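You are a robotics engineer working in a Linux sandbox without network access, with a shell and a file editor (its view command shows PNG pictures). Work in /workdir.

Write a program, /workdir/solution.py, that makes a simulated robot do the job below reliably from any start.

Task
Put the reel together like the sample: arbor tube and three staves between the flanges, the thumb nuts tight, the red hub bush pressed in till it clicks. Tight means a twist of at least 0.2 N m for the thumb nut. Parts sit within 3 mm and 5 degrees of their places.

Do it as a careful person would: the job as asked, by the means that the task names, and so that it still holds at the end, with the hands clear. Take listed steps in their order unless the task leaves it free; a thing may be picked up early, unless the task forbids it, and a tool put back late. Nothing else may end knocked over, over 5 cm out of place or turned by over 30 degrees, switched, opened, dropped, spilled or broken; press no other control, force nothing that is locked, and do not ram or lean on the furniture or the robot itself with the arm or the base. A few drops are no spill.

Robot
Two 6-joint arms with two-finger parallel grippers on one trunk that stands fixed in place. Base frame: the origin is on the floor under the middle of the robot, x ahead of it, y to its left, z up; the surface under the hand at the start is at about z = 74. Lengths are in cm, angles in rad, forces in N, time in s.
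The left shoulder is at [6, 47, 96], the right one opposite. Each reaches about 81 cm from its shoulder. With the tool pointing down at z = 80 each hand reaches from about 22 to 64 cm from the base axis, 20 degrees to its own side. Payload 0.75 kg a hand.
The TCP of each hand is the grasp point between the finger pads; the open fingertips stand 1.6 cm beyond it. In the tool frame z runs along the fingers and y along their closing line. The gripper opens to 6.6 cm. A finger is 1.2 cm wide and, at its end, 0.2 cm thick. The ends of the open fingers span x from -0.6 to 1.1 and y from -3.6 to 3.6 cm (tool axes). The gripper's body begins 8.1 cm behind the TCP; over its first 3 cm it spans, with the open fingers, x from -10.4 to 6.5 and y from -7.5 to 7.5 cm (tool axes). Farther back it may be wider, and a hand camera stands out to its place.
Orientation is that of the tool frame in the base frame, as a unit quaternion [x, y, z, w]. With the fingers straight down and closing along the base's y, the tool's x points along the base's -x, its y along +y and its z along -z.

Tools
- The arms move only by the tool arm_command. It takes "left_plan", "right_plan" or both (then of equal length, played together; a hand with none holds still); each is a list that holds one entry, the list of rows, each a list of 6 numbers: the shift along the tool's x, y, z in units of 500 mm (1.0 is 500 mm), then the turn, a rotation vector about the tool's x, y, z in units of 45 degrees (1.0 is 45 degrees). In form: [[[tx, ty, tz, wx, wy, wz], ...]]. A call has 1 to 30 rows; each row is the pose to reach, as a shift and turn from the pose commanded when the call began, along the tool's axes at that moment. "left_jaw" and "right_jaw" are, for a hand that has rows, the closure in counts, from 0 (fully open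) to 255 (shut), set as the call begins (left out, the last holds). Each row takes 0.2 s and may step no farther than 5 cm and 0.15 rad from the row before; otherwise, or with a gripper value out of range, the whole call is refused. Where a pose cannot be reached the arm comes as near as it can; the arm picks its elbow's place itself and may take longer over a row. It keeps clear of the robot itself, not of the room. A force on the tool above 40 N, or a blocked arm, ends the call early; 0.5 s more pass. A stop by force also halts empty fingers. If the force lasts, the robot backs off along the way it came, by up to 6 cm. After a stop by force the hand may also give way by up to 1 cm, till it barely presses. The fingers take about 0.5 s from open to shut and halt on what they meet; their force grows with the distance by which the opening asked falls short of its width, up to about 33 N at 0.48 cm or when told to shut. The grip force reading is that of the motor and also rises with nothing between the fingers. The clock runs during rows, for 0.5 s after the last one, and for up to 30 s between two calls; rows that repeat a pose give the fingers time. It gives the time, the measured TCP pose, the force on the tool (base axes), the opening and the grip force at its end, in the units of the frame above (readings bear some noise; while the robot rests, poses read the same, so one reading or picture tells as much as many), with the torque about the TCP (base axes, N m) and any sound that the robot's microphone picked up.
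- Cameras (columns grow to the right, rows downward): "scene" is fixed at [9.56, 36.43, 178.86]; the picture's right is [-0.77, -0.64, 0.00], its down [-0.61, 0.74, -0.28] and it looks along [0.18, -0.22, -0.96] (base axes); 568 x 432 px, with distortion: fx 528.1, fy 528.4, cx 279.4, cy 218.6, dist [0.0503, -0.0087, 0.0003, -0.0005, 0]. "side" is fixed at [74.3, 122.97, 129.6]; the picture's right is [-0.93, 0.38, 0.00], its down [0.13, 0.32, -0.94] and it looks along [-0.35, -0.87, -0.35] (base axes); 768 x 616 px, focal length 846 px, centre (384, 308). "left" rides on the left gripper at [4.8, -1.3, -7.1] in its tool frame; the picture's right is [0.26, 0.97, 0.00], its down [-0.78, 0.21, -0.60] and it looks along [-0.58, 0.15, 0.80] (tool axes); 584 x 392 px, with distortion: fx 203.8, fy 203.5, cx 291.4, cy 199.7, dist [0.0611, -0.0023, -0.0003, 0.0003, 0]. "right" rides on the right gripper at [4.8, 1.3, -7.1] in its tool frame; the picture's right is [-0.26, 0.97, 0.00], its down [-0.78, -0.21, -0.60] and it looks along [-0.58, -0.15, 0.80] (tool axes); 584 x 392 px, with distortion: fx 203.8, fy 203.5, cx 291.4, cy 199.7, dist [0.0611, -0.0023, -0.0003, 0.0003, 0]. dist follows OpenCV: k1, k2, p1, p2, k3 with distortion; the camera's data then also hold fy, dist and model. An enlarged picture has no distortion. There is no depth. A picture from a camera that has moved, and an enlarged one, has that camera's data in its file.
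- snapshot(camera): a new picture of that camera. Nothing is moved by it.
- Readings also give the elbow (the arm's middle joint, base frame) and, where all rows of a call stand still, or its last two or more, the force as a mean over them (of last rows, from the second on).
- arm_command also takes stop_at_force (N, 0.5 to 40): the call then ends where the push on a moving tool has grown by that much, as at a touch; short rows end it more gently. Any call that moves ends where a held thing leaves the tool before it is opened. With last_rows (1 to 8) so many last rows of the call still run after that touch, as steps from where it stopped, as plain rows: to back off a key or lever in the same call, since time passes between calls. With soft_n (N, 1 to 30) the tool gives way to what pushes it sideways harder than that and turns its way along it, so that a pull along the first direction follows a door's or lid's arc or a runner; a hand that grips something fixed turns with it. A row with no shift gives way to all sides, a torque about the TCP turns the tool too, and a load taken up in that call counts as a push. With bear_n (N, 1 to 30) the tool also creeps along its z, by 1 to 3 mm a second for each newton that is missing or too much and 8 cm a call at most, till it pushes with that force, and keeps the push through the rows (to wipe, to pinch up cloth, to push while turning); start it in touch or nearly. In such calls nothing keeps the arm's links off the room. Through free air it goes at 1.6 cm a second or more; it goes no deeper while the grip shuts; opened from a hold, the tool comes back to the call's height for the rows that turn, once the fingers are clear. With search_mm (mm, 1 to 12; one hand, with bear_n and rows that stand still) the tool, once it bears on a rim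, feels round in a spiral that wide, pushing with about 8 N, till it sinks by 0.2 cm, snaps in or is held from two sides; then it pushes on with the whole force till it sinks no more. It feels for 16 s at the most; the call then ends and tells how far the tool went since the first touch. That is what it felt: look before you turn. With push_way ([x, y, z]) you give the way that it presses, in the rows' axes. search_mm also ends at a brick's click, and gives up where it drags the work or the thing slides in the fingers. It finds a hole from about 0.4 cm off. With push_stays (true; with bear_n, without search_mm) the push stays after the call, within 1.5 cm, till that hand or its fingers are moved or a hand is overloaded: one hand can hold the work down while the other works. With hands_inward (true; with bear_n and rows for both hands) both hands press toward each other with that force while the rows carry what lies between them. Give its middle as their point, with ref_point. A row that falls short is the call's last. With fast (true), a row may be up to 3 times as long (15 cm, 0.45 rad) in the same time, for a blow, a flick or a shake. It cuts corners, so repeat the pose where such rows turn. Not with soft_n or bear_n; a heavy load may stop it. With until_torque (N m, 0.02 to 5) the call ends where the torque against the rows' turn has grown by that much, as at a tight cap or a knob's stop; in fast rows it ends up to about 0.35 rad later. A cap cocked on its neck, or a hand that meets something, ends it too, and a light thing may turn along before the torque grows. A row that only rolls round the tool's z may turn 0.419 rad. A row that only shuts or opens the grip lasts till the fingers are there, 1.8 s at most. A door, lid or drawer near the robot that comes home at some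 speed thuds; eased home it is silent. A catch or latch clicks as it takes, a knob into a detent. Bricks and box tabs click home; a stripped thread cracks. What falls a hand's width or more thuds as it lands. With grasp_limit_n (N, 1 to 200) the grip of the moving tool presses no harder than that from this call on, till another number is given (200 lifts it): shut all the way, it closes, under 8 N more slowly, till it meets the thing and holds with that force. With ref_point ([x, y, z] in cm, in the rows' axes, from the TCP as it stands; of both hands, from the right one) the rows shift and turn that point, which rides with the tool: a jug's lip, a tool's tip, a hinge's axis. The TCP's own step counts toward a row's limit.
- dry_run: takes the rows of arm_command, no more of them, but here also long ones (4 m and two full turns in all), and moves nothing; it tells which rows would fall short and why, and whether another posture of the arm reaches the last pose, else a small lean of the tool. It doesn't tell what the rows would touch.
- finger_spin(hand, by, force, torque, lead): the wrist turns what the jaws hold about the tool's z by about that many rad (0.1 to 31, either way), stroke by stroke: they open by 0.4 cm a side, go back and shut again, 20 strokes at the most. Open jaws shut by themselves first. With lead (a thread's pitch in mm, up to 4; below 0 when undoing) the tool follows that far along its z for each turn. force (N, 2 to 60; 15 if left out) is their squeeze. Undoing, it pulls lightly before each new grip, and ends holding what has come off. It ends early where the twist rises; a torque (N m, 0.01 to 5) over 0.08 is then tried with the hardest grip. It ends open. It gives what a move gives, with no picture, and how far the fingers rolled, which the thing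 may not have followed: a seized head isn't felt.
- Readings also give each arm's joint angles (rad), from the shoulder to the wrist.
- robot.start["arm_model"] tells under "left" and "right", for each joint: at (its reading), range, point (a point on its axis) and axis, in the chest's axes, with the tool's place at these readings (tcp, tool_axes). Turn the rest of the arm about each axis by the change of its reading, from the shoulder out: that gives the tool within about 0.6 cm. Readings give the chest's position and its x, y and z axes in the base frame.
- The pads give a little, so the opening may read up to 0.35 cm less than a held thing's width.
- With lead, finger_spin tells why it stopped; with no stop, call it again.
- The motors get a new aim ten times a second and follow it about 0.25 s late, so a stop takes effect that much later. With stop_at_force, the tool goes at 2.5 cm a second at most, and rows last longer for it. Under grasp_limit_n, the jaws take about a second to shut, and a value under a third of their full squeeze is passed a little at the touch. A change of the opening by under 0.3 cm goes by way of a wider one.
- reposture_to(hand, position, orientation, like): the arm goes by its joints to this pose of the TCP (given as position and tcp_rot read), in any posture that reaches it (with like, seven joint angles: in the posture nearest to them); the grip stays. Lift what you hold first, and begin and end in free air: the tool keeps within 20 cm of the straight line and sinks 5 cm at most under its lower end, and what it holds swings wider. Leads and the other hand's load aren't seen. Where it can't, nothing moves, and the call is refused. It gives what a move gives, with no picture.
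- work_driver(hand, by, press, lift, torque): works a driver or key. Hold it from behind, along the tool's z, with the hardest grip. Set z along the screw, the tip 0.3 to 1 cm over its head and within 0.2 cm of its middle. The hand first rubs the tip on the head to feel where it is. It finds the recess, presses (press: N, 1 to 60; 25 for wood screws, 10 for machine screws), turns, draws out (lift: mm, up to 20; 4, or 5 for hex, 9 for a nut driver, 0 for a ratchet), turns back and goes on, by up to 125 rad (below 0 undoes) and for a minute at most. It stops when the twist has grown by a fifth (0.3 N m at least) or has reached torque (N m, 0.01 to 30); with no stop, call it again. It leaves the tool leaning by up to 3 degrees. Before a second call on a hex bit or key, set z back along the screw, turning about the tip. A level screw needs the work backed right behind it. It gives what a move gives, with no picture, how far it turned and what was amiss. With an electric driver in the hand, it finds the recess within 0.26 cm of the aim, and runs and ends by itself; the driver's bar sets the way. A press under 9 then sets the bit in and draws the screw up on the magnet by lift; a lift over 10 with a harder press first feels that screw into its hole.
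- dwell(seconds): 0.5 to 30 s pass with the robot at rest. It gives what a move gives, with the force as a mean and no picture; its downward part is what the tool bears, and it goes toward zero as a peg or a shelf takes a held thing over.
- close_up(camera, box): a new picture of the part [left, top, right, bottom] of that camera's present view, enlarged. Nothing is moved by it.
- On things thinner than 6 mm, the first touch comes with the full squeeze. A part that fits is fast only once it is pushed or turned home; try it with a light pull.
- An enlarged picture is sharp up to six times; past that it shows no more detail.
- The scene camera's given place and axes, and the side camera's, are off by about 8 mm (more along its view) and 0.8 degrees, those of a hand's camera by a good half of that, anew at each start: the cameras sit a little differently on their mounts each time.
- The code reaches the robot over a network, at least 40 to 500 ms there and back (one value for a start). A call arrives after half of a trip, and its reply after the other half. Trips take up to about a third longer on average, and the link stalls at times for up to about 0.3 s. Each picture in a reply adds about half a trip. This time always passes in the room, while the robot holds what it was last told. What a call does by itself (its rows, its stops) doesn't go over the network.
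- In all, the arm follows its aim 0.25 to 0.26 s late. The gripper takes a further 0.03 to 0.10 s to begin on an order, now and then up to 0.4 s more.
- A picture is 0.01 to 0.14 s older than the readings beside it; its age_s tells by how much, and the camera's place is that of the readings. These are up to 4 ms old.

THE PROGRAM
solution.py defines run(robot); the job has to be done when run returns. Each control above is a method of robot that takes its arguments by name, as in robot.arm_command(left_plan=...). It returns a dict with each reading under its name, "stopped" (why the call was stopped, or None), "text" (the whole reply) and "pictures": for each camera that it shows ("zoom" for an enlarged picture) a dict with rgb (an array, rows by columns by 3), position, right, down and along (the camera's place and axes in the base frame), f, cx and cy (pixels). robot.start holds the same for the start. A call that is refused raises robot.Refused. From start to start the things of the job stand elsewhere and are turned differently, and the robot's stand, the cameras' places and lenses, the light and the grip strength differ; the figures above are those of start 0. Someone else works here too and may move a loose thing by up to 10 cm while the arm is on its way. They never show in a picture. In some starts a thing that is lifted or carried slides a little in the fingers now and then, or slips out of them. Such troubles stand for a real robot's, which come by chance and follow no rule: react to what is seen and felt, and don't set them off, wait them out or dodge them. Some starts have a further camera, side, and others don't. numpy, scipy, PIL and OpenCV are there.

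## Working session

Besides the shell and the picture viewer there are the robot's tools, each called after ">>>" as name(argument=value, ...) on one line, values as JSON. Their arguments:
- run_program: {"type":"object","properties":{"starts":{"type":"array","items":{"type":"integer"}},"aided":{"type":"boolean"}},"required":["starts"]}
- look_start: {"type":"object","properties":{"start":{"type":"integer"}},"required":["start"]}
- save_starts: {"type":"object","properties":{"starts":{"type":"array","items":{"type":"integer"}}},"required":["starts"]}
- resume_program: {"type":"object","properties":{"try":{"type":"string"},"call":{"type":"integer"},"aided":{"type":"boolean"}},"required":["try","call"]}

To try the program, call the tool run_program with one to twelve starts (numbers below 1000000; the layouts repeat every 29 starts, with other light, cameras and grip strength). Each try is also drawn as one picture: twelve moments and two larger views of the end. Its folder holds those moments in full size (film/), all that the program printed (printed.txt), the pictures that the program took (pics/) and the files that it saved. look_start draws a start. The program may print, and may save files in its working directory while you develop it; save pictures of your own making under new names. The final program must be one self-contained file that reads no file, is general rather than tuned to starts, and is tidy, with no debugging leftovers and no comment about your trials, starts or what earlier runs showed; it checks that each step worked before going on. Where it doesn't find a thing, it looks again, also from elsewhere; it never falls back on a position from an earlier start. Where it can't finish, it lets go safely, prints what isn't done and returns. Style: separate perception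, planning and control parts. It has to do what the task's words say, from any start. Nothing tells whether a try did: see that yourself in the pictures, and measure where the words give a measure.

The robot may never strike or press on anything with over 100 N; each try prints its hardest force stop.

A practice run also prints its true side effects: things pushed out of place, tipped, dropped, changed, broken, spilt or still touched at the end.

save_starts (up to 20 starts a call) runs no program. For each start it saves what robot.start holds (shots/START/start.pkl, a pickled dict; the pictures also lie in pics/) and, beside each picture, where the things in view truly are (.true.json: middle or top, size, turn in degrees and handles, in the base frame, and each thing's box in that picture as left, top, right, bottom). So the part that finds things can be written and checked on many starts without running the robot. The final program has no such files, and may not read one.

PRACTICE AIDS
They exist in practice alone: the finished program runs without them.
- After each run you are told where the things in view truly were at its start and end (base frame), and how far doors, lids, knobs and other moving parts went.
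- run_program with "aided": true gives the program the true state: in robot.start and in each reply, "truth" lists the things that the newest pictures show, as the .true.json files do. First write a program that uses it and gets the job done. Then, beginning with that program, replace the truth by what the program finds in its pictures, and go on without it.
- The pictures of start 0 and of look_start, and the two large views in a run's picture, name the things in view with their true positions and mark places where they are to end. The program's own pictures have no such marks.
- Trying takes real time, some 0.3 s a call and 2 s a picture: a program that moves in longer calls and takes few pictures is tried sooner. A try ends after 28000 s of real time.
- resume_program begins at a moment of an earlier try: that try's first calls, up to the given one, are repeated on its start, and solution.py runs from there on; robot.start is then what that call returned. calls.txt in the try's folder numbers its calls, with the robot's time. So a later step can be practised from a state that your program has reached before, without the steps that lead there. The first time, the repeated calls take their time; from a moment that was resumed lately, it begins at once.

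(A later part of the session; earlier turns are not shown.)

View /workdir/view/a.png

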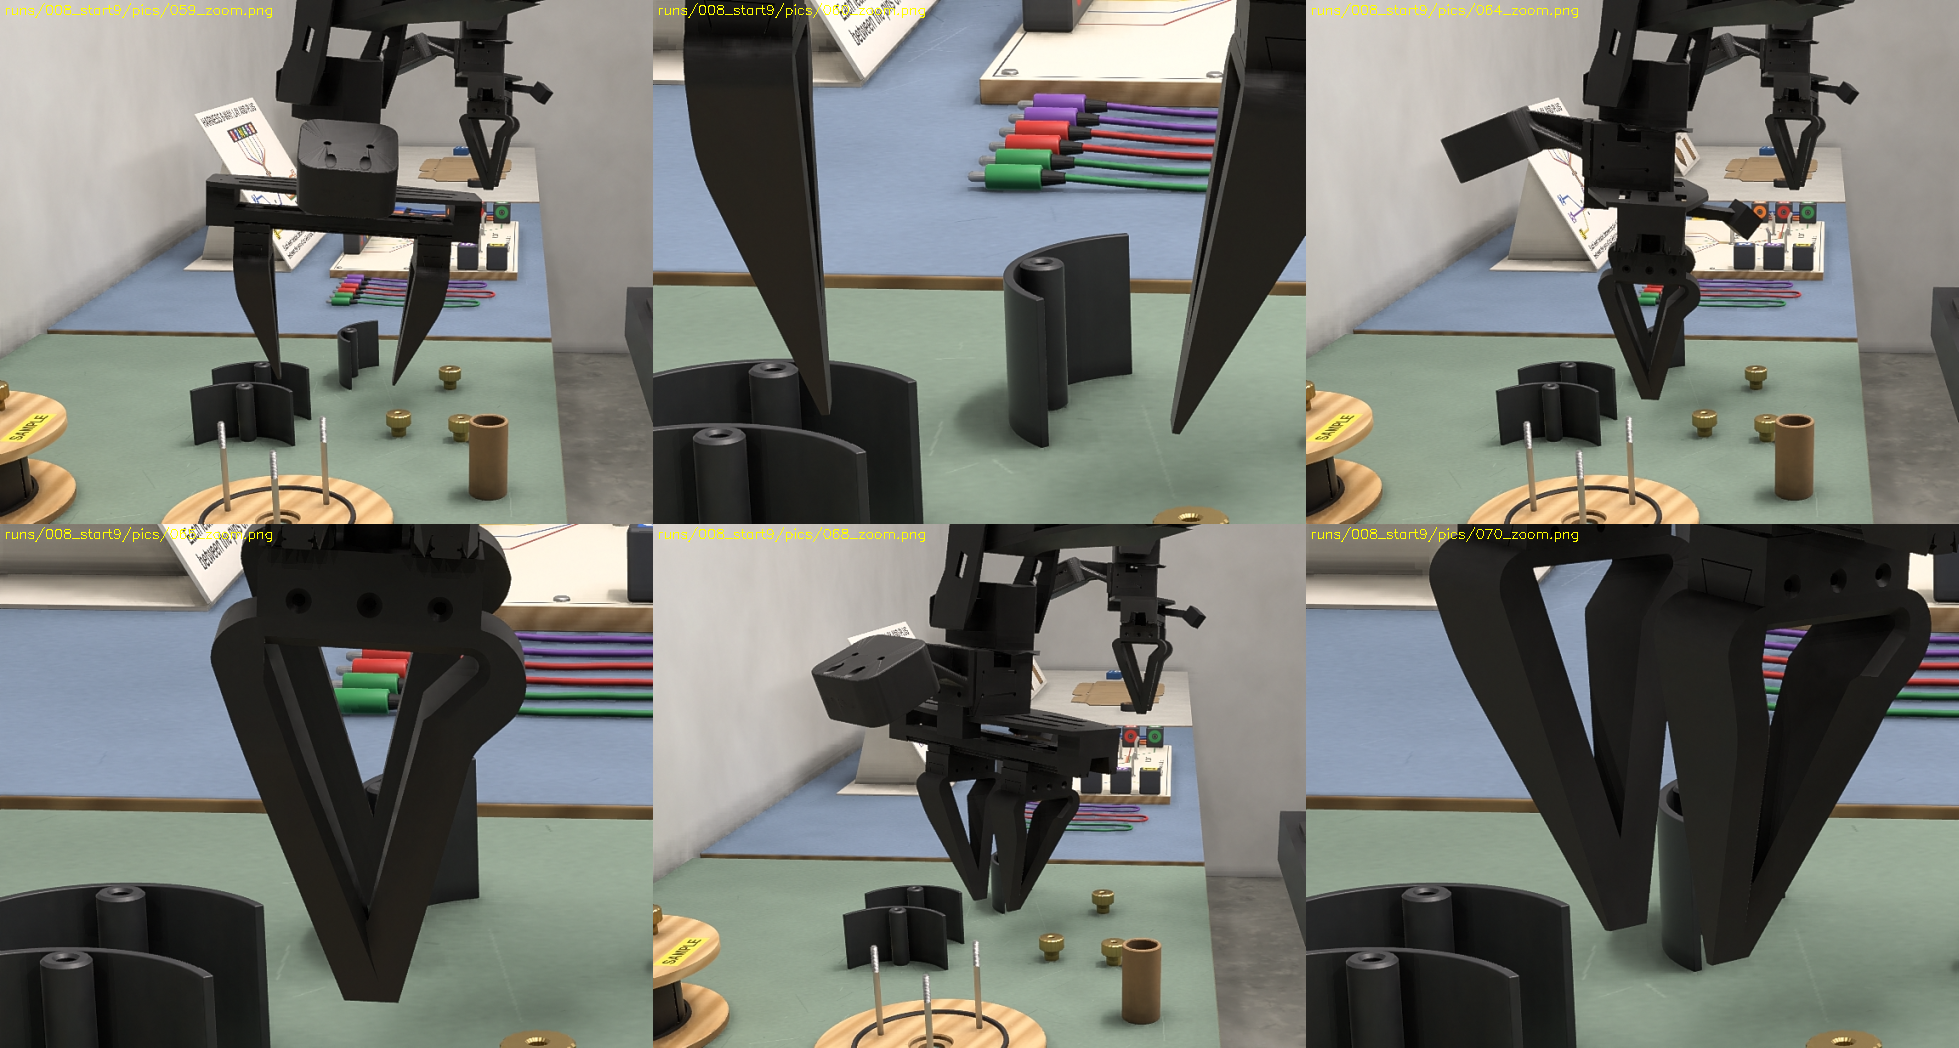

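```bash
cd /workdir && ls -la . src dev && cat build.py && cat src/a_geometry.py src/b_shapes.py
```

```text
.:
total 116
drwxr-xr-x  9 agent agent  4096 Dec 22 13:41 .
drwxr-xr-x 22 root  root   4096 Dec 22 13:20 ..
-rw-r--r--  1 agent agent   326 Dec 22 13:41 build.py
drwxr-xr-x  2 agent agent  4096 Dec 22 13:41 dev
-rw-r--r--  1 agent agent   730 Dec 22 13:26 mont.py
drwxr-xr-x  2 agent agent  4096 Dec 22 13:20 pics
drwxr-xr-x  8 agent agent  4096 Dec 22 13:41 runs
drwxr-xr-x 31 agent agent  4096 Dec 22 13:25 shots
-rw-r--r--  1 agent agent 32594 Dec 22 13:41 solution.py
drwxr-xr-x  2 agent agent  4096 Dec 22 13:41 src
drwxr-xr-x  3 agent agent  4096 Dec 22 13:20 start0
-rw-r--r--  1 agent agent 30219 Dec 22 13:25 truth.txt
-rw-r--r--  1 agent agent   658 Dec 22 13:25 truthlist.py
drwxr-xr-x  2 agent agent  4096 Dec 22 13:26 view

dev:
total 60
drwxr-xr-x 2 agent agent 4096 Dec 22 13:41 .
drwxr-xr-x 9 agent agent 4096 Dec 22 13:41 ..
-rw-r--r-- 1 agent agent  452 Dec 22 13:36 an1.py
-rw-r--r-- 1 agent agent 1114 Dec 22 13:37 an2.py
-rw-r--r-- 1 agent agent 1714 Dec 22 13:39 cam1.py
-rw-r--r-- 1 agent agent 2123 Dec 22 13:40 cam2.py
-rw-r--r-- 1 agent agent 3944 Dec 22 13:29 exp1.py
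-rw-r--r-- 1 agent agent 3794 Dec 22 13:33 exp2.py
-rw-r--r-- 1 agent agent 2084 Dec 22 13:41 exp3.py
-rw-r--r-- 1 agent agent 1949 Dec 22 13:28 exp_base.py
-rw-r--r-- 1 agent agent 1130 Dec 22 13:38 geo1.py
-rw-r--r-- 1 agent agent 1228 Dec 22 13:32 kin0.py
-rw-r--r-- 1 agent agent  207 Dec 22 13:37 logs.py
-rw-r--r-- 1 agent agent 1141 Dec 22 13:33 reach.py
-rw-r--r-- 1 agent agent 2276 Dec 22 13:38 viz.py

src:
total 48
drwxr-xr-x 2 agent agent  4096 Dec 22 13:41 .
drwxr-xr-x 9 agent agent  4096 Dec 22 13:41 ..
-rw-r--r-- 1 agent agent  2216 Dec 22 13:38 a_geometry.py
-rw-r--r-- 1 agent agent  8615 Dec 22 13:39 b_shapes.py
-rw-r--r-- 1 agent agent 12963 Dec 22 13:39 c_fitting.py
-rw-r--r-- 1 agent agent  6781 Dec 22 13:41 e_arm.py
import sys,re,glob
def join(files):
    out=[]
    for f in files:
        s=open(f).read()
        s=re.sub(r'^from [a-z]_\w+ import \*\n','',s,flags=re.M)
        out.append(s.strip('\n'))
    return '\n\n\n'.join(out)+'\n'
open('/workdir/solution.py','w').write(join(sorted(glob.glob('/workdir/src/?_*.py'))+sys.argv[1:]))
"""Assembles the cable reel: tube, staves, upper flange, thumb nuts and hub bush.

Lengths are in cm, angles in rad, forces in N.  A pose is a 4 x 4 matrix.
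"""
import itertools
import math

import cv2
import numpy as np
from scipy.spatial.transform import Rotation

# ======================================================================
# Geometry
# ======================================================================

UP = np.array([0.0, 0.0, 1.0])
THIRD = 2 * math.pi / 3


def rot(vector):
    return cv2.Rodrigues(np.asarray(vector, float))[0]


def rotvec(matrix):
    return Rotation.from_matrix(matrix[:3, :3]).as_rotvec()


def pose(position=(0, 0, 0), rotation=None):
    result = np.eye(4)
    result[:3, 3] = position
    if rotation is not None:
        result[:3, :3] = rotation
    return result


def upright(x, y, z, yaw=0.0):
    return pose((x, y, z), rot(UP * yaw))


def inv(frame):
    return pose(-frame[:3, :3].T @ frame[:3, 3], frame[:3, :3].T)


def apply(frame, points):
    return np.asarray(points, float) @ frame[:3, :3].T + frame[:3, 3]


def shifted(frame, shift):
    return pose(frame[:3, 3] + shift, frame[:3, :3])


def raised(frame, height):
    return shifted(frame, UP * height)


def gap(goal, now):
    """Shift and turn, in base axes, that lead from one pose to another."""
    return np.r_[goal[:3, 3] - now[:3, 3], rotvec(goal[:3, :3] @ now[:3, :3].T)]


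def between(start, end, share):
    step = gap(end, start) * share
    return pose(start[:3, 3] + step[:3], rot(step[3:]) @ start[:3, :3])


def squared_up(matrix):
    left, _, right = np.linalg.svd(matrix)
    return left @ right


def norm(vector):
    return float(np.linalg.norm(vector))


def unit(vectors):
    vectors = np.asarray(vectors, float)
    return vectors / np.maximum(np.linalg.norm(vectors, axis=-1, keepdims=True), 1e-12)


def wrap(angle, period=2 * math.pi):
    return (angle + period / 2) % period - period / 2


def heading(angle):
    return np.array([math.cos(angle), math.sin(angle), 0.0])


def bearing(vector):
    return math.atan2(vector[1], vector[0])


def yaw_of(frame):
    return bearing(frame[:3, 0])


def tilt_of(frame):
    return math.acos(np.clip(frame[2, 2], -1, 1))
from a_geometry import *
# ======================================================================
# Shapes of the parts
# ======================================================================


class Lathe:
    """A solid of revolution about a vertical axis, or a sector of one.

    The profile lists (radius, height, crease) counter-clockwise; crease is the weight of the
    corner as an edge where both its faces are seen.
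    """

    def __init__(self, material, profile, at=(0, 0), half_span=None, weight=1.0):
        self.material, self.half_span, self.weight = material, half_span, weight
        self.at = np.array([at[0], at[1], 0.0])
        profile = np.array(profile, float)
        self.corners, self.crease = profile[:, :2], profile[:, 2]
        self.sides = np.roll(self.corners, -1, 0) - self.corners
        self.normals = unit(self.sides[:, ::-1] * [1, -1])

    def edges(self, eye, spacing):
        """Rows of point, tangent, outward direction, weight, is-outline and corner number."""
        eye = eye - self.at
        rows = self._circles(eye, spacing) + self._uprights(eye, spacing)
        rows = np.concatenate(rows) if rows else np.zeros((0, 12))
        rows[:, :3] += self.at
        rows[:, 9] *= self.weight
        return rows

    def _circles(self, eye, spacing):
        rows = []
        half = self.half_span or math.pi
        for i, (radius, height) in enumerate(self.corners):
            if radius == 0:
                continue
            count = int(np.clip(2 * half * radius / spacing, 12, 260))
            angle = ((np.arange(count) + 0.5) / count * 2 - 1) * half
            out = np.c_[np.cos(angle), np.sin(angle), np.zeros(count)]
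            sight = np.c_[out @ eye - radius, np.full(count, eye[2] - height)]
            before, after = self.normals[i - 1], self.normals[i]
            seen_before, seen_after = sight @ before > 0, sight @ after > 0
            convex = before[0] * after[1] - before[1] * after[0] > 0
            outline = (seen_before != seen_after) & convex
            weight = np.where(outline, 1.0, self.crease[i] * (seen_before & seen_after))
            away = unit(before + after)
            rows.append(np.c_[out * radius + UP * height, np.cross(UP, out), out * away[0] + UP * away[1],
                              weight, outline, np.full(count, i)][weight > 0])
        return rows

    def _uprights(self, eye, spacing):
        rows = []
        distance = math.hypot(eye[0], eye[1])
        for i, ((radius, height), (step, rise)) in enumerate(zip(self.corners, self.sides)):
            if step != 0 or radius == 0:
                continue
            lines = []
            if rise > 0 and distance > radius:
                for sign in (-1, 1):
                    angle = wrap(bearing(eye) + sign * math.acos(radius / distance))
                    if abs(angle) < (self.half_span or 4):
                        lines.append((heading(angle), heading(angle)))
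            for sign in (-1, 1) if self.half_span else ():
                out = heading(sign * self.half_span)
                face, end = out * np.sign(rise), np.cross(UP, out) * sign
                sight = eye - out * radius
                if (sight @ face > 0) != (sight @ end > 0):
                    lines.append((out, unit(face + end)))
            steep = distance / max(norm(eye - UP * height), 1e-6)
            count = int(np.clip(abs(rise) * steep / spacing, 1, 40))
            for out, away in lines:
                points = out * radius + np.outer(height + rise * (np.arange(count) + 0.5) / count, UP)
                rows.append(np.c_[points, np.tile(np.r_[UP, away, 1, 1, 100 + i], (count, 1))])
        return rows

    def hides(self, eye, points):
        """Tells for each point whether this solid lies between it and the eye."""
        start, ray = points - self.at, eye - points
        flat = np.maximum((ray[:, :2] ** 2).sum(1), 1e-9)
        lean = (start[:, :2] * ray[:, :2]).sum(1)
        off = (start[:, :2] ** 2).sum(1)
        nearest = np.clip(-lean / flat, 0, 1)
        close = off + 2 * lean * nearest + flat * nearest ** 2 < self.corners[:, 0].max() ** 2
        hidden = np.zeros(len(points), bool)
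        if not close.any():
            return hidden
        start, ray = start[close], ray[close]
        flat, lean, off = flat[close, None], lean[close, None], off[close, None]
        (r0, z0), (dr, dz) = self.corners.T, self.sides.T
        base, slope = r0 * dz + dr * (start[:, 2:] - z0), dr * ray[:, 2:]
        a, b, c = flat * dz ** 2 - slope ** 2, lean * dz ** 2 - base * slope, off * dz ** 2 - base ** 2
        with np.errstate(invalid="ignore", divide="ignore"):
            root = np.sqrt(np.where(dz == 0, 0, b * b - a * c))
            for t in ((-b + root) / a, (-b - root) / a):
                x, y, z = (start[:, k:k + 1] + t * ray[:, k:k + 1] for k in range(3))
                share = np.where(dz == 0, (np.hypot(x, y) - r0) / dr, (z - z0) / dz)
                hit = (t > 0) & (t < 1) & (share >= 0) & (share <= 1)
                if self.half_span:
                    hit &= np.abs(np.arctan2(y, x)) < self.half_span
                hidden[close] |= hit.any(1)
        return hidden


class Shape:
    """A rigid part.  Its period is the turn about z that leaves it the same (0 for any turn)."""

    def __init__(self, name, solids, radius, height, period):
        self.name, self.solids, self.radius, self.height, self.period = name, solids, radius, height, period
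        self.middle = UP * height / 2

    def edges(self, eye, spacing):
        rows = [solid.edges(eye, spacing) for solid in self.solids]
        return np.concatenate([np.c_[part, np.full(len(part), MATERIALS.index(solid.material)), np.full(len(part), i)]
                               for i, (solid, part) in enumerate(zip(self.solids, rows))])

    def hides(self, eye, points):
        return np.any([solid.hides(eye, points) for solid in self.solids], axis=0)


class Hole(Lathe):
    """The rim of a hole in a plate: it gives edges but hides nothing."""

    def __init__(self, radius, height, at):
        super().__init__("wood", [(radius, height, 1), (radius, height - 0.01, 0), (0, height - 0.01, 0)], at)
        self.normals = np.array([[-1.0, 0], [0, -1], [0, 1]])

    def edges(self, eye, spacing):
        rows = super().edges(eye, spacing / 2)
        return rows[rows[:, 11] == 0]

    def hides(self, eye, points):
        return np.zeros(len(points), bool)


def sleeve(inner, outer, low, high, chamfer, crease=0.5):
    c = chamfer
    return [(inner + c, low, crease), (outer - c, low, 0), (outer, low + c, crease), (outer, high - c, crease),
            (outer - c, high, 0), (inner + c, high, 0), (inner, high - c, crease), (inner, low + c, 0)]


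MATERIALS = ("wood", "black", "steel", "card", "brass", "red")
PLATE = 0.9
ROD_CIRCLE = 5.0
ROD_TOP = 9.2
RECESS_FLOOR = 0.5
RODS = [heading(k * THIRD) * ROD_CIRCLE for k in range(3)]
ON_PLATE = PLATE + 0.015

LOWER = Shape("lower flange", [
    Lathe("wood", [(1.2, 0, 0), (9.9, 0, 0), (10, 0.08, 0), (10, 0.8, 0.5), (9.9, PLATE, 0), (1.95, PLATE, 0.5),
                   (1.95, RECESS_FLOOR, 0), (1.3, RECESS_FLOOR, 0), (1.2, 0.4, 0.5)]),
    Lathe("black", [(6.33, ON_PLATE, 0), (6.73, ON_PLATE, 0), (6.73, 1.18, 0), (6.33, 1.18, 0)]),
    *[Lathe("steel", [(0, ON_PLATE, 0), (0.28, ON_PLATE, 0), (0.28, 9.1, 0), (0.19, ROD_TOP, 0.5), (0, ROD_TOP, 0)], rod)
      for rod in RODS]], 10.0, ROD_TOP, THIRD)
UPPER = Shape("upper flange", [
    Lathe("wood", [(1.9, 0, 0), (10, 0, 0), (10, PLATE, 0.7), (1.9, PLATE, 0)]),
    Lathe("steel", [(1.55, ON_PLATE, 0), (2.25, ON_PLATE, 0), (2.25, 2.4, 0.5), (2.15, 2.5, 0), (1.65, 2.5, 0),
                    (1.55, 2.4, 0.5)]),
    *[Hole(0.37, PLATE, rod) for rod in RODS]], 10.0, 2.5, THIRD)
TUBE = Shape("arbor tube", [Lathe("card", sleeve(1.45, 1.8, 0, 7.3, 0.1))], 1.8, 7.3, 0)
STAVE = Shape("stave", [
    Lathe("black", [(5.8, 0.01, 0), (6.2, 0.01, 0), (6.2, 5.99, 0.7), (5.8, 5.99, 0.7)], (-ROD_CIRCLE, 0),
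          math.radians(58.5)),
    Lathe("black", sleeve(0.36, 0.85, 0, 6, 0.15))], 5.7, 6.0, 2 * math.pi)
NUT = Shape("thumb nut", [
    Lathe("brass", [(0.43, 0, 0), (0.7, 0, 0), (0.8, 0.1, 0), (0.8, 1.2, 0), (1.17, 1.2, 0), (1.275, 1.28, 0),
                    (1.275, 2.4, 0.5), (1.18, 2.5, 0), (0.43, 2.5, 0.5), (0.33, 2.4, 0), (0.33, 0.1, 0)])], 1.3, 2.5, 0)
BUSH = Shape("hub bush", [
    Lathe("red", [(1.2, 0, 0), (1.4, 0, 0), (1.5, 0.1, 0), (1.5, 1.4, 0), (2.15, 1.4, 0), (2.15, 2.3, 0.5),
                  (2.05, 2.4, 0), (1.3, 2.4, 0), (1.2, 2.3, 0.5)])], 2.15, 2.4, 0)
```

```bash
cd /workdir && cat src/c_fitting.py src/e_arm.py
```

```text
from b_shapes import *
# ======================================================================
# Perception: fitting shapes to the edges in pictures
# ======================================================================


class Picture:
    """An undistorted picture with its lens data and the camera pose that came with it."""

    def __init__(self, data):
        self.rgb = np.ascontiguousarray(data["rgb"], np.uint8)
        self.f = float(data["f"])
        self.centre = np.array([data["cx"], data["cy"]], float) - 0.5
        self.size = np.array(self.rgb.shape[1::-1])
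        self.given = pose(data["position"], squared_up(np.c_[data["right"], data["down"], data["along"]]))
        self.tones = cv2.GaussianBlur(np.log(self.rgb.astype(np.float32) + 40), (0, 0), 0.8)
        self.covered = np.zeros(self.rgb.shape[:2], bool)
        self._edge_maps = None

    def project(self, points):
        return points[..., :2] / np.maximum(points[..., 2:], 0.05) * self.f + self.centre

    def rays(self, pixels):
        flat = (np.asarray(pixels, float) - self.centre) / self.f
        return np.concatenate([flat, np.ones_like(flat[..., :1])], -1)

    def shows(self, pixels, margin=3):
        inside = np.all((pixels >= margin) & (pixels <= self.size - 1 - margin), axis=-1)
        column, row = np.clip(np.rint(pixels), 0, self.size - 1).astype(int).T
        return inside & ~self.covered[row, column]

    def sample(self, pixels):
        return cv2.remap(self.tones, pixels.astype(np.float32), None, cv2.INTER_LINEAR, borderMode=cv2.BORDER_REPLICATE)

    def edge_maps(self, pad=120):
        """Padded half-size maps of nearness to an edge, one for each of twelve directions."""
        if self._edge_maps is None:
            right, down = (cv2.Sobel(self.tones, -1, *order) / 8 for order in ((1, 0), (0, 1)))
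            steps = [contrast(right * math.cos(k * math.pi / 12) + down * math.sin(k * math.pi / 12)) for k in range(12)]
            self._edge_maps = []
            for k in range(12):
                size = np.maximum(steps[k] - 1.5 * steps[k - 6] - 0.012, 0) * ~self.covered
                near = cv2.GaussianBlur(cv2.dilate(size / (size + 0.04), np.ones((3, 3))), (0, 0), 1.5)
                self._edge_maps.append(np.pad(near[::2, ::2], pad))
        return self._edge_maps, pad


class Unknown:
    """A pose to be estimated, with the spread of its guess along and about its own axes."""

    def __init__(self, guess, shift=0.0, turn=0.0, covariance=0.0):
        self.guess, self.value = guess.copy(), guess.copy()
        self.covariance = np.diag(np.r_[np.ones(3) * shift, np.ones(3) * turn] ** 2 + 1e-10) + covariance
        self.stiffness = np.linalg.inv(self.covariance)
        self.free = self.covariance.max() > 1e-9

    def change(self):
        change = inv(self.guess) @ self.value
        return np.r_[change[:3, 3], rotvec(change)]

    def doubt(self):
        return np.sqrt(np.diag(self.covariance))


def chained(chain):
    result = np.eye(4)
    for link in chain:
        result = result @ link.value
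    return result


class Sighting:
    """One shape in one picture.  Camera and shape are placed by chains of poses from a common frame."""

    CANDIDATES = 4

    def __init__(self, picture, camera, shape, place, used=True):
        self.picture, self.camera, self.shape, self.place, self.used = picture, camera, shape, place, used
        self.edges = np.zeros((0, 14))
        self.miss = np.zeros(0)

    def in_camera(self):
        return inv(chained(self.camera)) @ chained(self.place)

    def trace(self, others, pitch=5.0, margin=3):
        """Samples the edges that the camera should see."""
        frame = self.in_camera()
        eye = inv(frame)[:3, 3]
        edges = self.shape.edges(eye, pitch * norm(eye - self.shape.middle) / self.picture.f)
        points = apply(frame, edges[:, :3] + 0.012 * edges[:, 6:9])
        keep = (points[:, 2] > 0.5) & self.picture.shows(self.picture.project(points), margin)
        edges, points = edges[keep], points[keep]
        for other in others:
            if other.picture is self.picture and len(edges):
                back = inv(other.in_camera())
                keep = ~other.shape.hides(back[:3, 3], apply(back, points))
                edges, points = edges[keep], points[keep]
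        self.edges = edges
        self.pixels, self.across = self.outline(frame)

    def outline(self, frame):
        """Pixels of the sampled edges, and their normals pointing out of the shape."""
        pixels, ahead, outside = (self.picture.project(apply(frame, self.edges[:, :3] + step))
                                  for step in (0, 0.01 * self.edges[:, 3:6], 0.01 * self.edges[:, 6:9]))
        across = unit((ahead - pixels)[:, ::-1] * [1, -1])
        return pixels, across * np.where(((outside - pixels) * across).sum(1) < 0, -1, 1)[:, None]

    def search(self, reach):
        """Finds the strongest steps in tone across each sampled edge."""
        offsets = np.arange(-reach - 2, reach + 2.01, 1.0)
        line = self.pixels[:, None] + offsets[:, None] * self.across[:, None]
        along = 1.5 * self.across[:, None, ::-1] * [1, -1]
        left, middle, right = (self.picture.sample(line + k * along) for k in (-1, 0, 1))
        tones = (left + middle + right) / 3
        step = (tones[:, 2:] - tones[:, :-2]) / 2
        size = contrast(step)
        sideways = contrast((right - left)[:, 1:-1] / 3)
        low, peak, high = size[:, :-2], size[:, 1:-1], size[:, 2:]
        found = (peak > low) & (peak >= high) & (peak > 0.018) & (peak > 1.5 * sideways[:, 1:-1])
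        worth = found * peak / (peak + 0.06) * self.plausible(step[:, 1:-1])
        where = offsets[2:-2] + 0.5 * (high - low) / np.maximum(2 * peak - low - high, 1e-6) * found
        best = np.argsort(-worth, axis=1)[:, :self.CANDIDATES]
        self.worth = np.take_along_axis(worth, best, 1)
        self.where = np.take_along_axis(where, best, 1)

    def plausible(self, step):
        """Weighs steps by whether they go the way they should where the material ends."""
        expected = LEAVING[self.edges[:, 12].astype(int)] * self.edges[:, 10:11]
        return np.where((step * expected[:, None]).sum(2) < -0.004, 0.15, 1.0)

    def match(self, scale):
        """Residuals in pixels and weights of the candidates that suit the present poses best."""
        moved = ((self.picture.project(apply(self.in_camera(), self.edges[:, :3])) - self.pixels) * self.across).sum(1)
        miss = self.where - moved[:, None]
        weight = self.worth / (1 + (miss / scale) ** 2) ** 2
        best = weight.argmax(1)[:, None]
        self.weight = np.take_along_axis(weight, best, 1)[:, 0] * self.edges[:, 9]
        self.miss = np.where(self.weight > 0, np.take_along_axis(miss, best, 1)[:, 0], 99.0)

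    def slopes(self):
        """For each free pose in the chains: how the edges move across themselves as it changes."""
        points = apply(self.in_camera(), self.edges[:, :3])
        pull = np.c_[self.across, -(self.across * points[:, :2]).sum(1) / points[:, 2]] * self.picture.f / points[:, 2:]
        for sign, chain in ((-1, self.camera), (1, self.place)):
            for i, link in enumerate(chain):
                if link.free:
                    back = inv(chained(chain[:i + 1])) @ chained(self.camera)
                    local = pull @ back[:3, :3].T
                    yield link, sign * np.c_[local, np.cross(apply(back, points), local)]

    def tolerance(self):
        """How far, in pixels, a true edge may lie from the model's."""
        return 0.9 + 0.02 * self.picture.f / norm(apply(self.in_camera(), self.shape.middle))

    def agreement(self):
        """The share of the expected edges that the picture bears out."""
        if len(self.miss) < 8:
            return 0.0
        return float(np.average(np.abs(self.miss) < 1.3 * self.tolerance(), weights=self.edges[:, 9]))


LEAVING = np.array([{"wood": (-1, 0.5, 0.5), "black": (0.3, 0.3, 0.3), "red": (-1, 1, 0)}.get(name, (0, 0, 0))
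                    for name in MATERIALS])


def contrast(step):
    """Size of a step in log tones; a change of hue counts for more than one of brightness."""
    grey = step.mean(-1)
    return np.sqrt(grey ** 2 + 2.5 * ((step - grey[..., None]) ** 2).sum(-1))


def free_links(sightings):
    return list({id(link): link for s in sightings for link in s.camera + s.place if link.free}.values())


def traced(sightings, pitch=5.0):
    """Those of the sightings that are to be fitted and have edges in view."""
    for sighting in sightings:
        sighting.miss = np.zeros(0)
        if sighting.used:
            sighting.trace(sightings, pitch)
    return [sighting for sighting in sightings if sighting.used and len(sighting.edges)]


def improve(active, links, slack):
    """One robust Gauss-Newton step on the free poses."""
    slot = {id(link): slice(6 * i, 6 * i + 6) for i, link in enumerate(links)}
    matrix, vector = np.zeros((6 * len(links),) * 2), np.zeros(6 * len(links))
    for sighting in active:
        scale = max(slack, sighting.tolerance())
        sighting.match(scale)
        rows = np.zeros((len(sighting.edges), len(vector)))
        for link, slope in sighting.slopes():
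            rows[:, slot[id(link)]] += slope
        weighted = rows.T * sighting.weight / scale ** 2
        matrix += weighted @ rows
        vector += weighted @ sighting.miss
    for link in links:
        own = slot[id(link)]
        matrix[own, own] += link.stiffness
        vector[own] -= link.stiffness @ link.change()
    covariance = np.linalg.inv(matrix)
    change = covariance @ vector
    for link in links:
        own = slot[id(link)]
        link.value = link.value @ pose(change[own][:3], rot(change[own][3:]))
        link.covariance = covariance[own, own]


def fit(sightings, reaches=(10, 5, 3)):
    """Moves the free poses till the shapes' edges lie on those in the pictures."""
    links = free_links(sightings)
    for reach in reaches:
        active = traced(sightings)
        for sighting in active:
            sighting.search(int(reach + sighting.tolerance()))
        for share in (0.6, 0.45, 0.3, 0.22, 0.15) if links else ():
            improve(active, links, share * reach)
        for sighting in active:
            sighting.match(sighting.tolerance())


def support(sightings):
    """The share of all the sightings' edges that the pictures bear out."""
    counts = np.array([len(sighting.miss) for sighting in sightings])
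    return float(counts @ [sighting.agreement() for sighting in sightings] / (counts.sum() + 10))


def best_shifts(active, radius, count):
    """Scores and pixel shifts at which the traced edges of one picture meet the most edges."""
    maps, pad = active[0].picture.edge_maps()
    pixels, across = (np.concatenate([getattr(s, name) for s in active]) for name in ("pixels", "across"))
    weights = np.concatenate([s.edges[:, 9] for s in active])
    directions = np.rint(np.arctan2(across[:, 1], across[:, 0]) / math.pi * len(maps)).astype(int) % len(maps)
    half = int(min(radius / 2, pad - 1))
    score = np.zeros((2 * half + 1,) * 2, np.float32)
    for (column, row), direction, weight in zip(np.rint(pixels / 2).astype(int) + pad, directions, weights):
        score += np.float32(weight) * maps[direction][row - half:row + half + 1, column - half:column + half + 1]
    score /= weights.sum() + 5
    found = []
    for _ in range(count):
        row, column = np.unravel_index(score.argmax(), score.shape)
        found.append((float(score[row, column]), 2.0 * np.array([column - half, row - half])))
        score[max(row - 3, 0):row + 4, max(column - 3, 0):column + 4] = -1
    return found


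def slide(active, links, shift):
    """Changes the free poses so that the traced edges move by a shift in pixels."""
    for sighting in active:
        sighting.where, sighting.worth = (sighting.across @ shift)[:, None], np.ones((len(sighting.edges), 1))
    for slack in (max(norm(shift), 4), max(norm(shift) / 3, 4), 4):
        improve(active, links, slack)


def seek(sightings, radius, reaches=(9, 5, 3), enough=0.75):
    """Fits sightings in one picture from a rough guess: tries the best shifts within a radius in pixels."""
    links = free_links(sightings)
    start = [link.value for link in links]
    active = traced(sightings)
    if not active:
        return 0.0
    best = (-1.0, start)
    for shift in [shift for _, shift in best_shifts(active, radius, 3)] + [np.zeros(2)]:
        for link, value in zip(links, start):
            link.value = value
        slide(traced(sightings), links, shift)
        fit(sightings, reaches)
        if support(sightings) > best[0]:
            best = (support(sightings), [link.value for link in links])
        if best[0] > enough:
            break
    for link, value in zip(links, best[1]):
        link.value = value
    fit(sightings, reaches[-2:])
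    return support(sightings)
from a_geometry import *
# ======================================================================
# Control: one arm
# ======================================================================

JOINTS = [0, 1, 3, 4, 5, 6]
FULL_OPENING = 6.6


class Trouble(Exception):
    """A step did not work out."""


class Linkage:
    """Kinematics of one arm, from the model that the robot gives."""

    def __init__(self, model, chest):
        self.at, self.limits = np.array(model["at"])[JOINTS], np.array(model["range"])[JOINTS]
        self.points = apply(chest, np.array(model["point"])[JOINTS])
        self.axes = unit(np.array(model["axis"])[JOINTS] @ chest[:3, :3].T)
        self.tool = chest @ pose(model["tcp"], squared_up(np.array(model["tool_axes"]).T))
        self.shoulder = self.points[1]
        self.stretch = norm(self.points[2] - self.points[1]) + norm(self.points[4] - self.points[2])
        self.hand_length = norm(self.tool[:3, 3] - self.points[4])

    def frames(self, joints):
        """The tool's pose, and a point on and the direction of each joint's axis."""
        turn, shift = np.eye(3), np.zeros(3)
        points, axes = np.empty((6, 3)), np.empty((6, 3))
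        for i in range(6):
            points[i], axes[i] = turn @ self.points[i] + shift, turn @ self.axes[i]
            turn = turn @ rot(self.axes[i] * (joints[i] - self.at[i]))
            shift = points[i] - turn @ self.points[i]
        return pose(shift, turn) @ self.tool, points, axes

    def forward(self, joints):
        return self.frames(joints)[0]

    def jacobian(self, joints, point=(0, 0, 0)):
        tool, points, axes = self.frames(joints)
        return tool, np.r_[np.cross(axes, apply(tool, point) - points).T, axes.T]

    def slack(self, tool):
        """How much farther the wrist could be from the shoulder."""
        return self.stretch - norm(tool[:3, 3] - self.hand_length * tool[:3, 2] - self.shoulder)

    def inverse(self, goal, seed):
        joints = np.array(seed, float)
        for _ in range(40):
            tool, jacobian = self.jacobian(joints)
            step = np.linalg.solve(jacobian.T @ jacobian + 1e-6 * np.eye(6), jacobian.T @ gap(goal, tool))
            joints += step * min(1, 0.3 / max(np.abs(step).max(), 1e-9))
            if np.abs(step).max() < 1e-4:
                return joints
        raise Trouble("a pose is out of reach")

    def burden(self, joints):
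        """Rough torques on the joints in N m: from the arm's own weight, and from 1 N at the tool."""
        tool, points, axes = self.frames(joints)
        places = np.array([(points[1] + points[2]) / 2, points[2], points[3], points[4], points[5], tool[:3, 3]])
        levers = ((places[None] - points[:, None]) * np.cross(axes, UP)[:, None]).sum(2) / 100
        carried = np.arange(5) >= np.array([0, 0, 2, 4, 4, 5])[:, None]
        return (levers[:, :5] * carried) @ [4, 6, 4, 2, 7], levers[:, 5]


class Servo:
    """Drives the joints' readings to given values in spite of sag and friction.

    A joint only moves once its command leads it by the width of its friction band; the edges of
    each band are learnt from where the joint comes to rest.
    """

    BAND = np.array([5.5, 14.0, 11.0, 3.0, 6.0, 8.5]) / 1000
    SAG = np.array([0, 2.6, 3.3, 0, 0, 0]) / 1000
    GIVE = np.array([0, 7.0, 8.0, 12.0, 20.0, 0]) / 1000

    def __init__(self, robot, side):
        start = robot.start
        self.robot, self.side = robot, side
        chest = pose(start["chest position"], squared_up(np.array(start["chest axes"]).T))
        self.linkage = Linkage(start["arm_model"][side], chest)
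        self.edge_shifts = np.zeros((2, 6))
        self.load = 0.0
        self.take(start)
        self.command = self.linkage.forward(self.joints - self.lag(self.joints, np.zeros(6)))

    def take(self, reply):
        self.reply = reply
        self.read = pose(self.reading("position"), Rotation.from_quat(self.reading("tcp_rot")).as_matrix())
        self.joints = self.refined(self.read, np.array(self.reading("joint angles"))[JOINTS])

    def reading(self, name):
        return self.reply[f"{self.side}_{name}"]

    def refined(self, tool, joints):
        """Joint angles near the given ones that account for a read pose."""
        now, jacobian = self.linkage.jacobian(joints)
        scale = np.array([1, 1, 1, 20, 20, 20.0])[:, None] / 0.012
        weighted = jacobian * scale
        return joints + np.linalg.solve(weighted.T @ weighted + np.eye(6) / 0.01 ** 2,
                                        weighted.T @ (gap(tool, now) * scale[:, 0]))

    def lag(self, joints, sense):
        """Reading less command for joints that move in the given sense (-1 to 1)."""
        own, carried = self.linkage.burden(joints)
        falling, rising = self.edge_shifts
        return (own * self.SAG + carried * self.load * self.GIVE - sense * self.BAND
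                + (1 + sense) / 2 * rising + (1 - sense) / 2 * falling)

    def send(self, commands, jaw=None, **options):
        """Plays tool poses as rows; tells whether they all ran."""
        for first in range(0, len(commands), 30):
            batch = commands[first:first + 30]
            steps = [inv(self.command) @ command for command in batch]
            arguments = {f"{self.side}_plan": [[np.r_[step[:3, 3] / 50, rotvec(step) * 4 / math.pi].tolist()
                                                for step in steps]], **options}
            if jaw is not None:
                arguments[f"{self.side}_jaw"] = jaw
            self.take(self.robot.arm_command(**arguments))
            self.command = batch[-1]
            if self.reply["stopped"]:
                self.command = self.read
                return False
        return True

    def follow(self, path, learn=True, **options):
        """Moves through joint readings, one a row, and leaves each joint in the middle of its band."""
        start = previous = self.joints
        sense, commands = np.zeros(6), []
        for joints in path:
            sense = np.clip(sense + (joints - previous) / 0.0004, -1, 1)
            commands.append(joints - self.lag(joints, sense))
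            previous = joints
        commands += [commands[-1]] * 2 + [previous - self.lag(previous, np.zeros(6))]
        done = self.send([self.linkage.forward(command) for command in commands], **options)
        if done and learn:
            self.learn(start, previous, sense)
        return done

    def learn(self, start, goal, sense):
        for j in np.flatnonzero(np.abs(sense) == 1):
            error = self.joints[j] - goal[j]
            if abs(self.joints[j] - start[j]) < 0.3 * abs(goal[j] - start[j]):
                error -= sense[j] * 0.15 * self.BAND[j]
            self.edge_shifts[int(sense[j] > 0), j] += 0.8 * error
```

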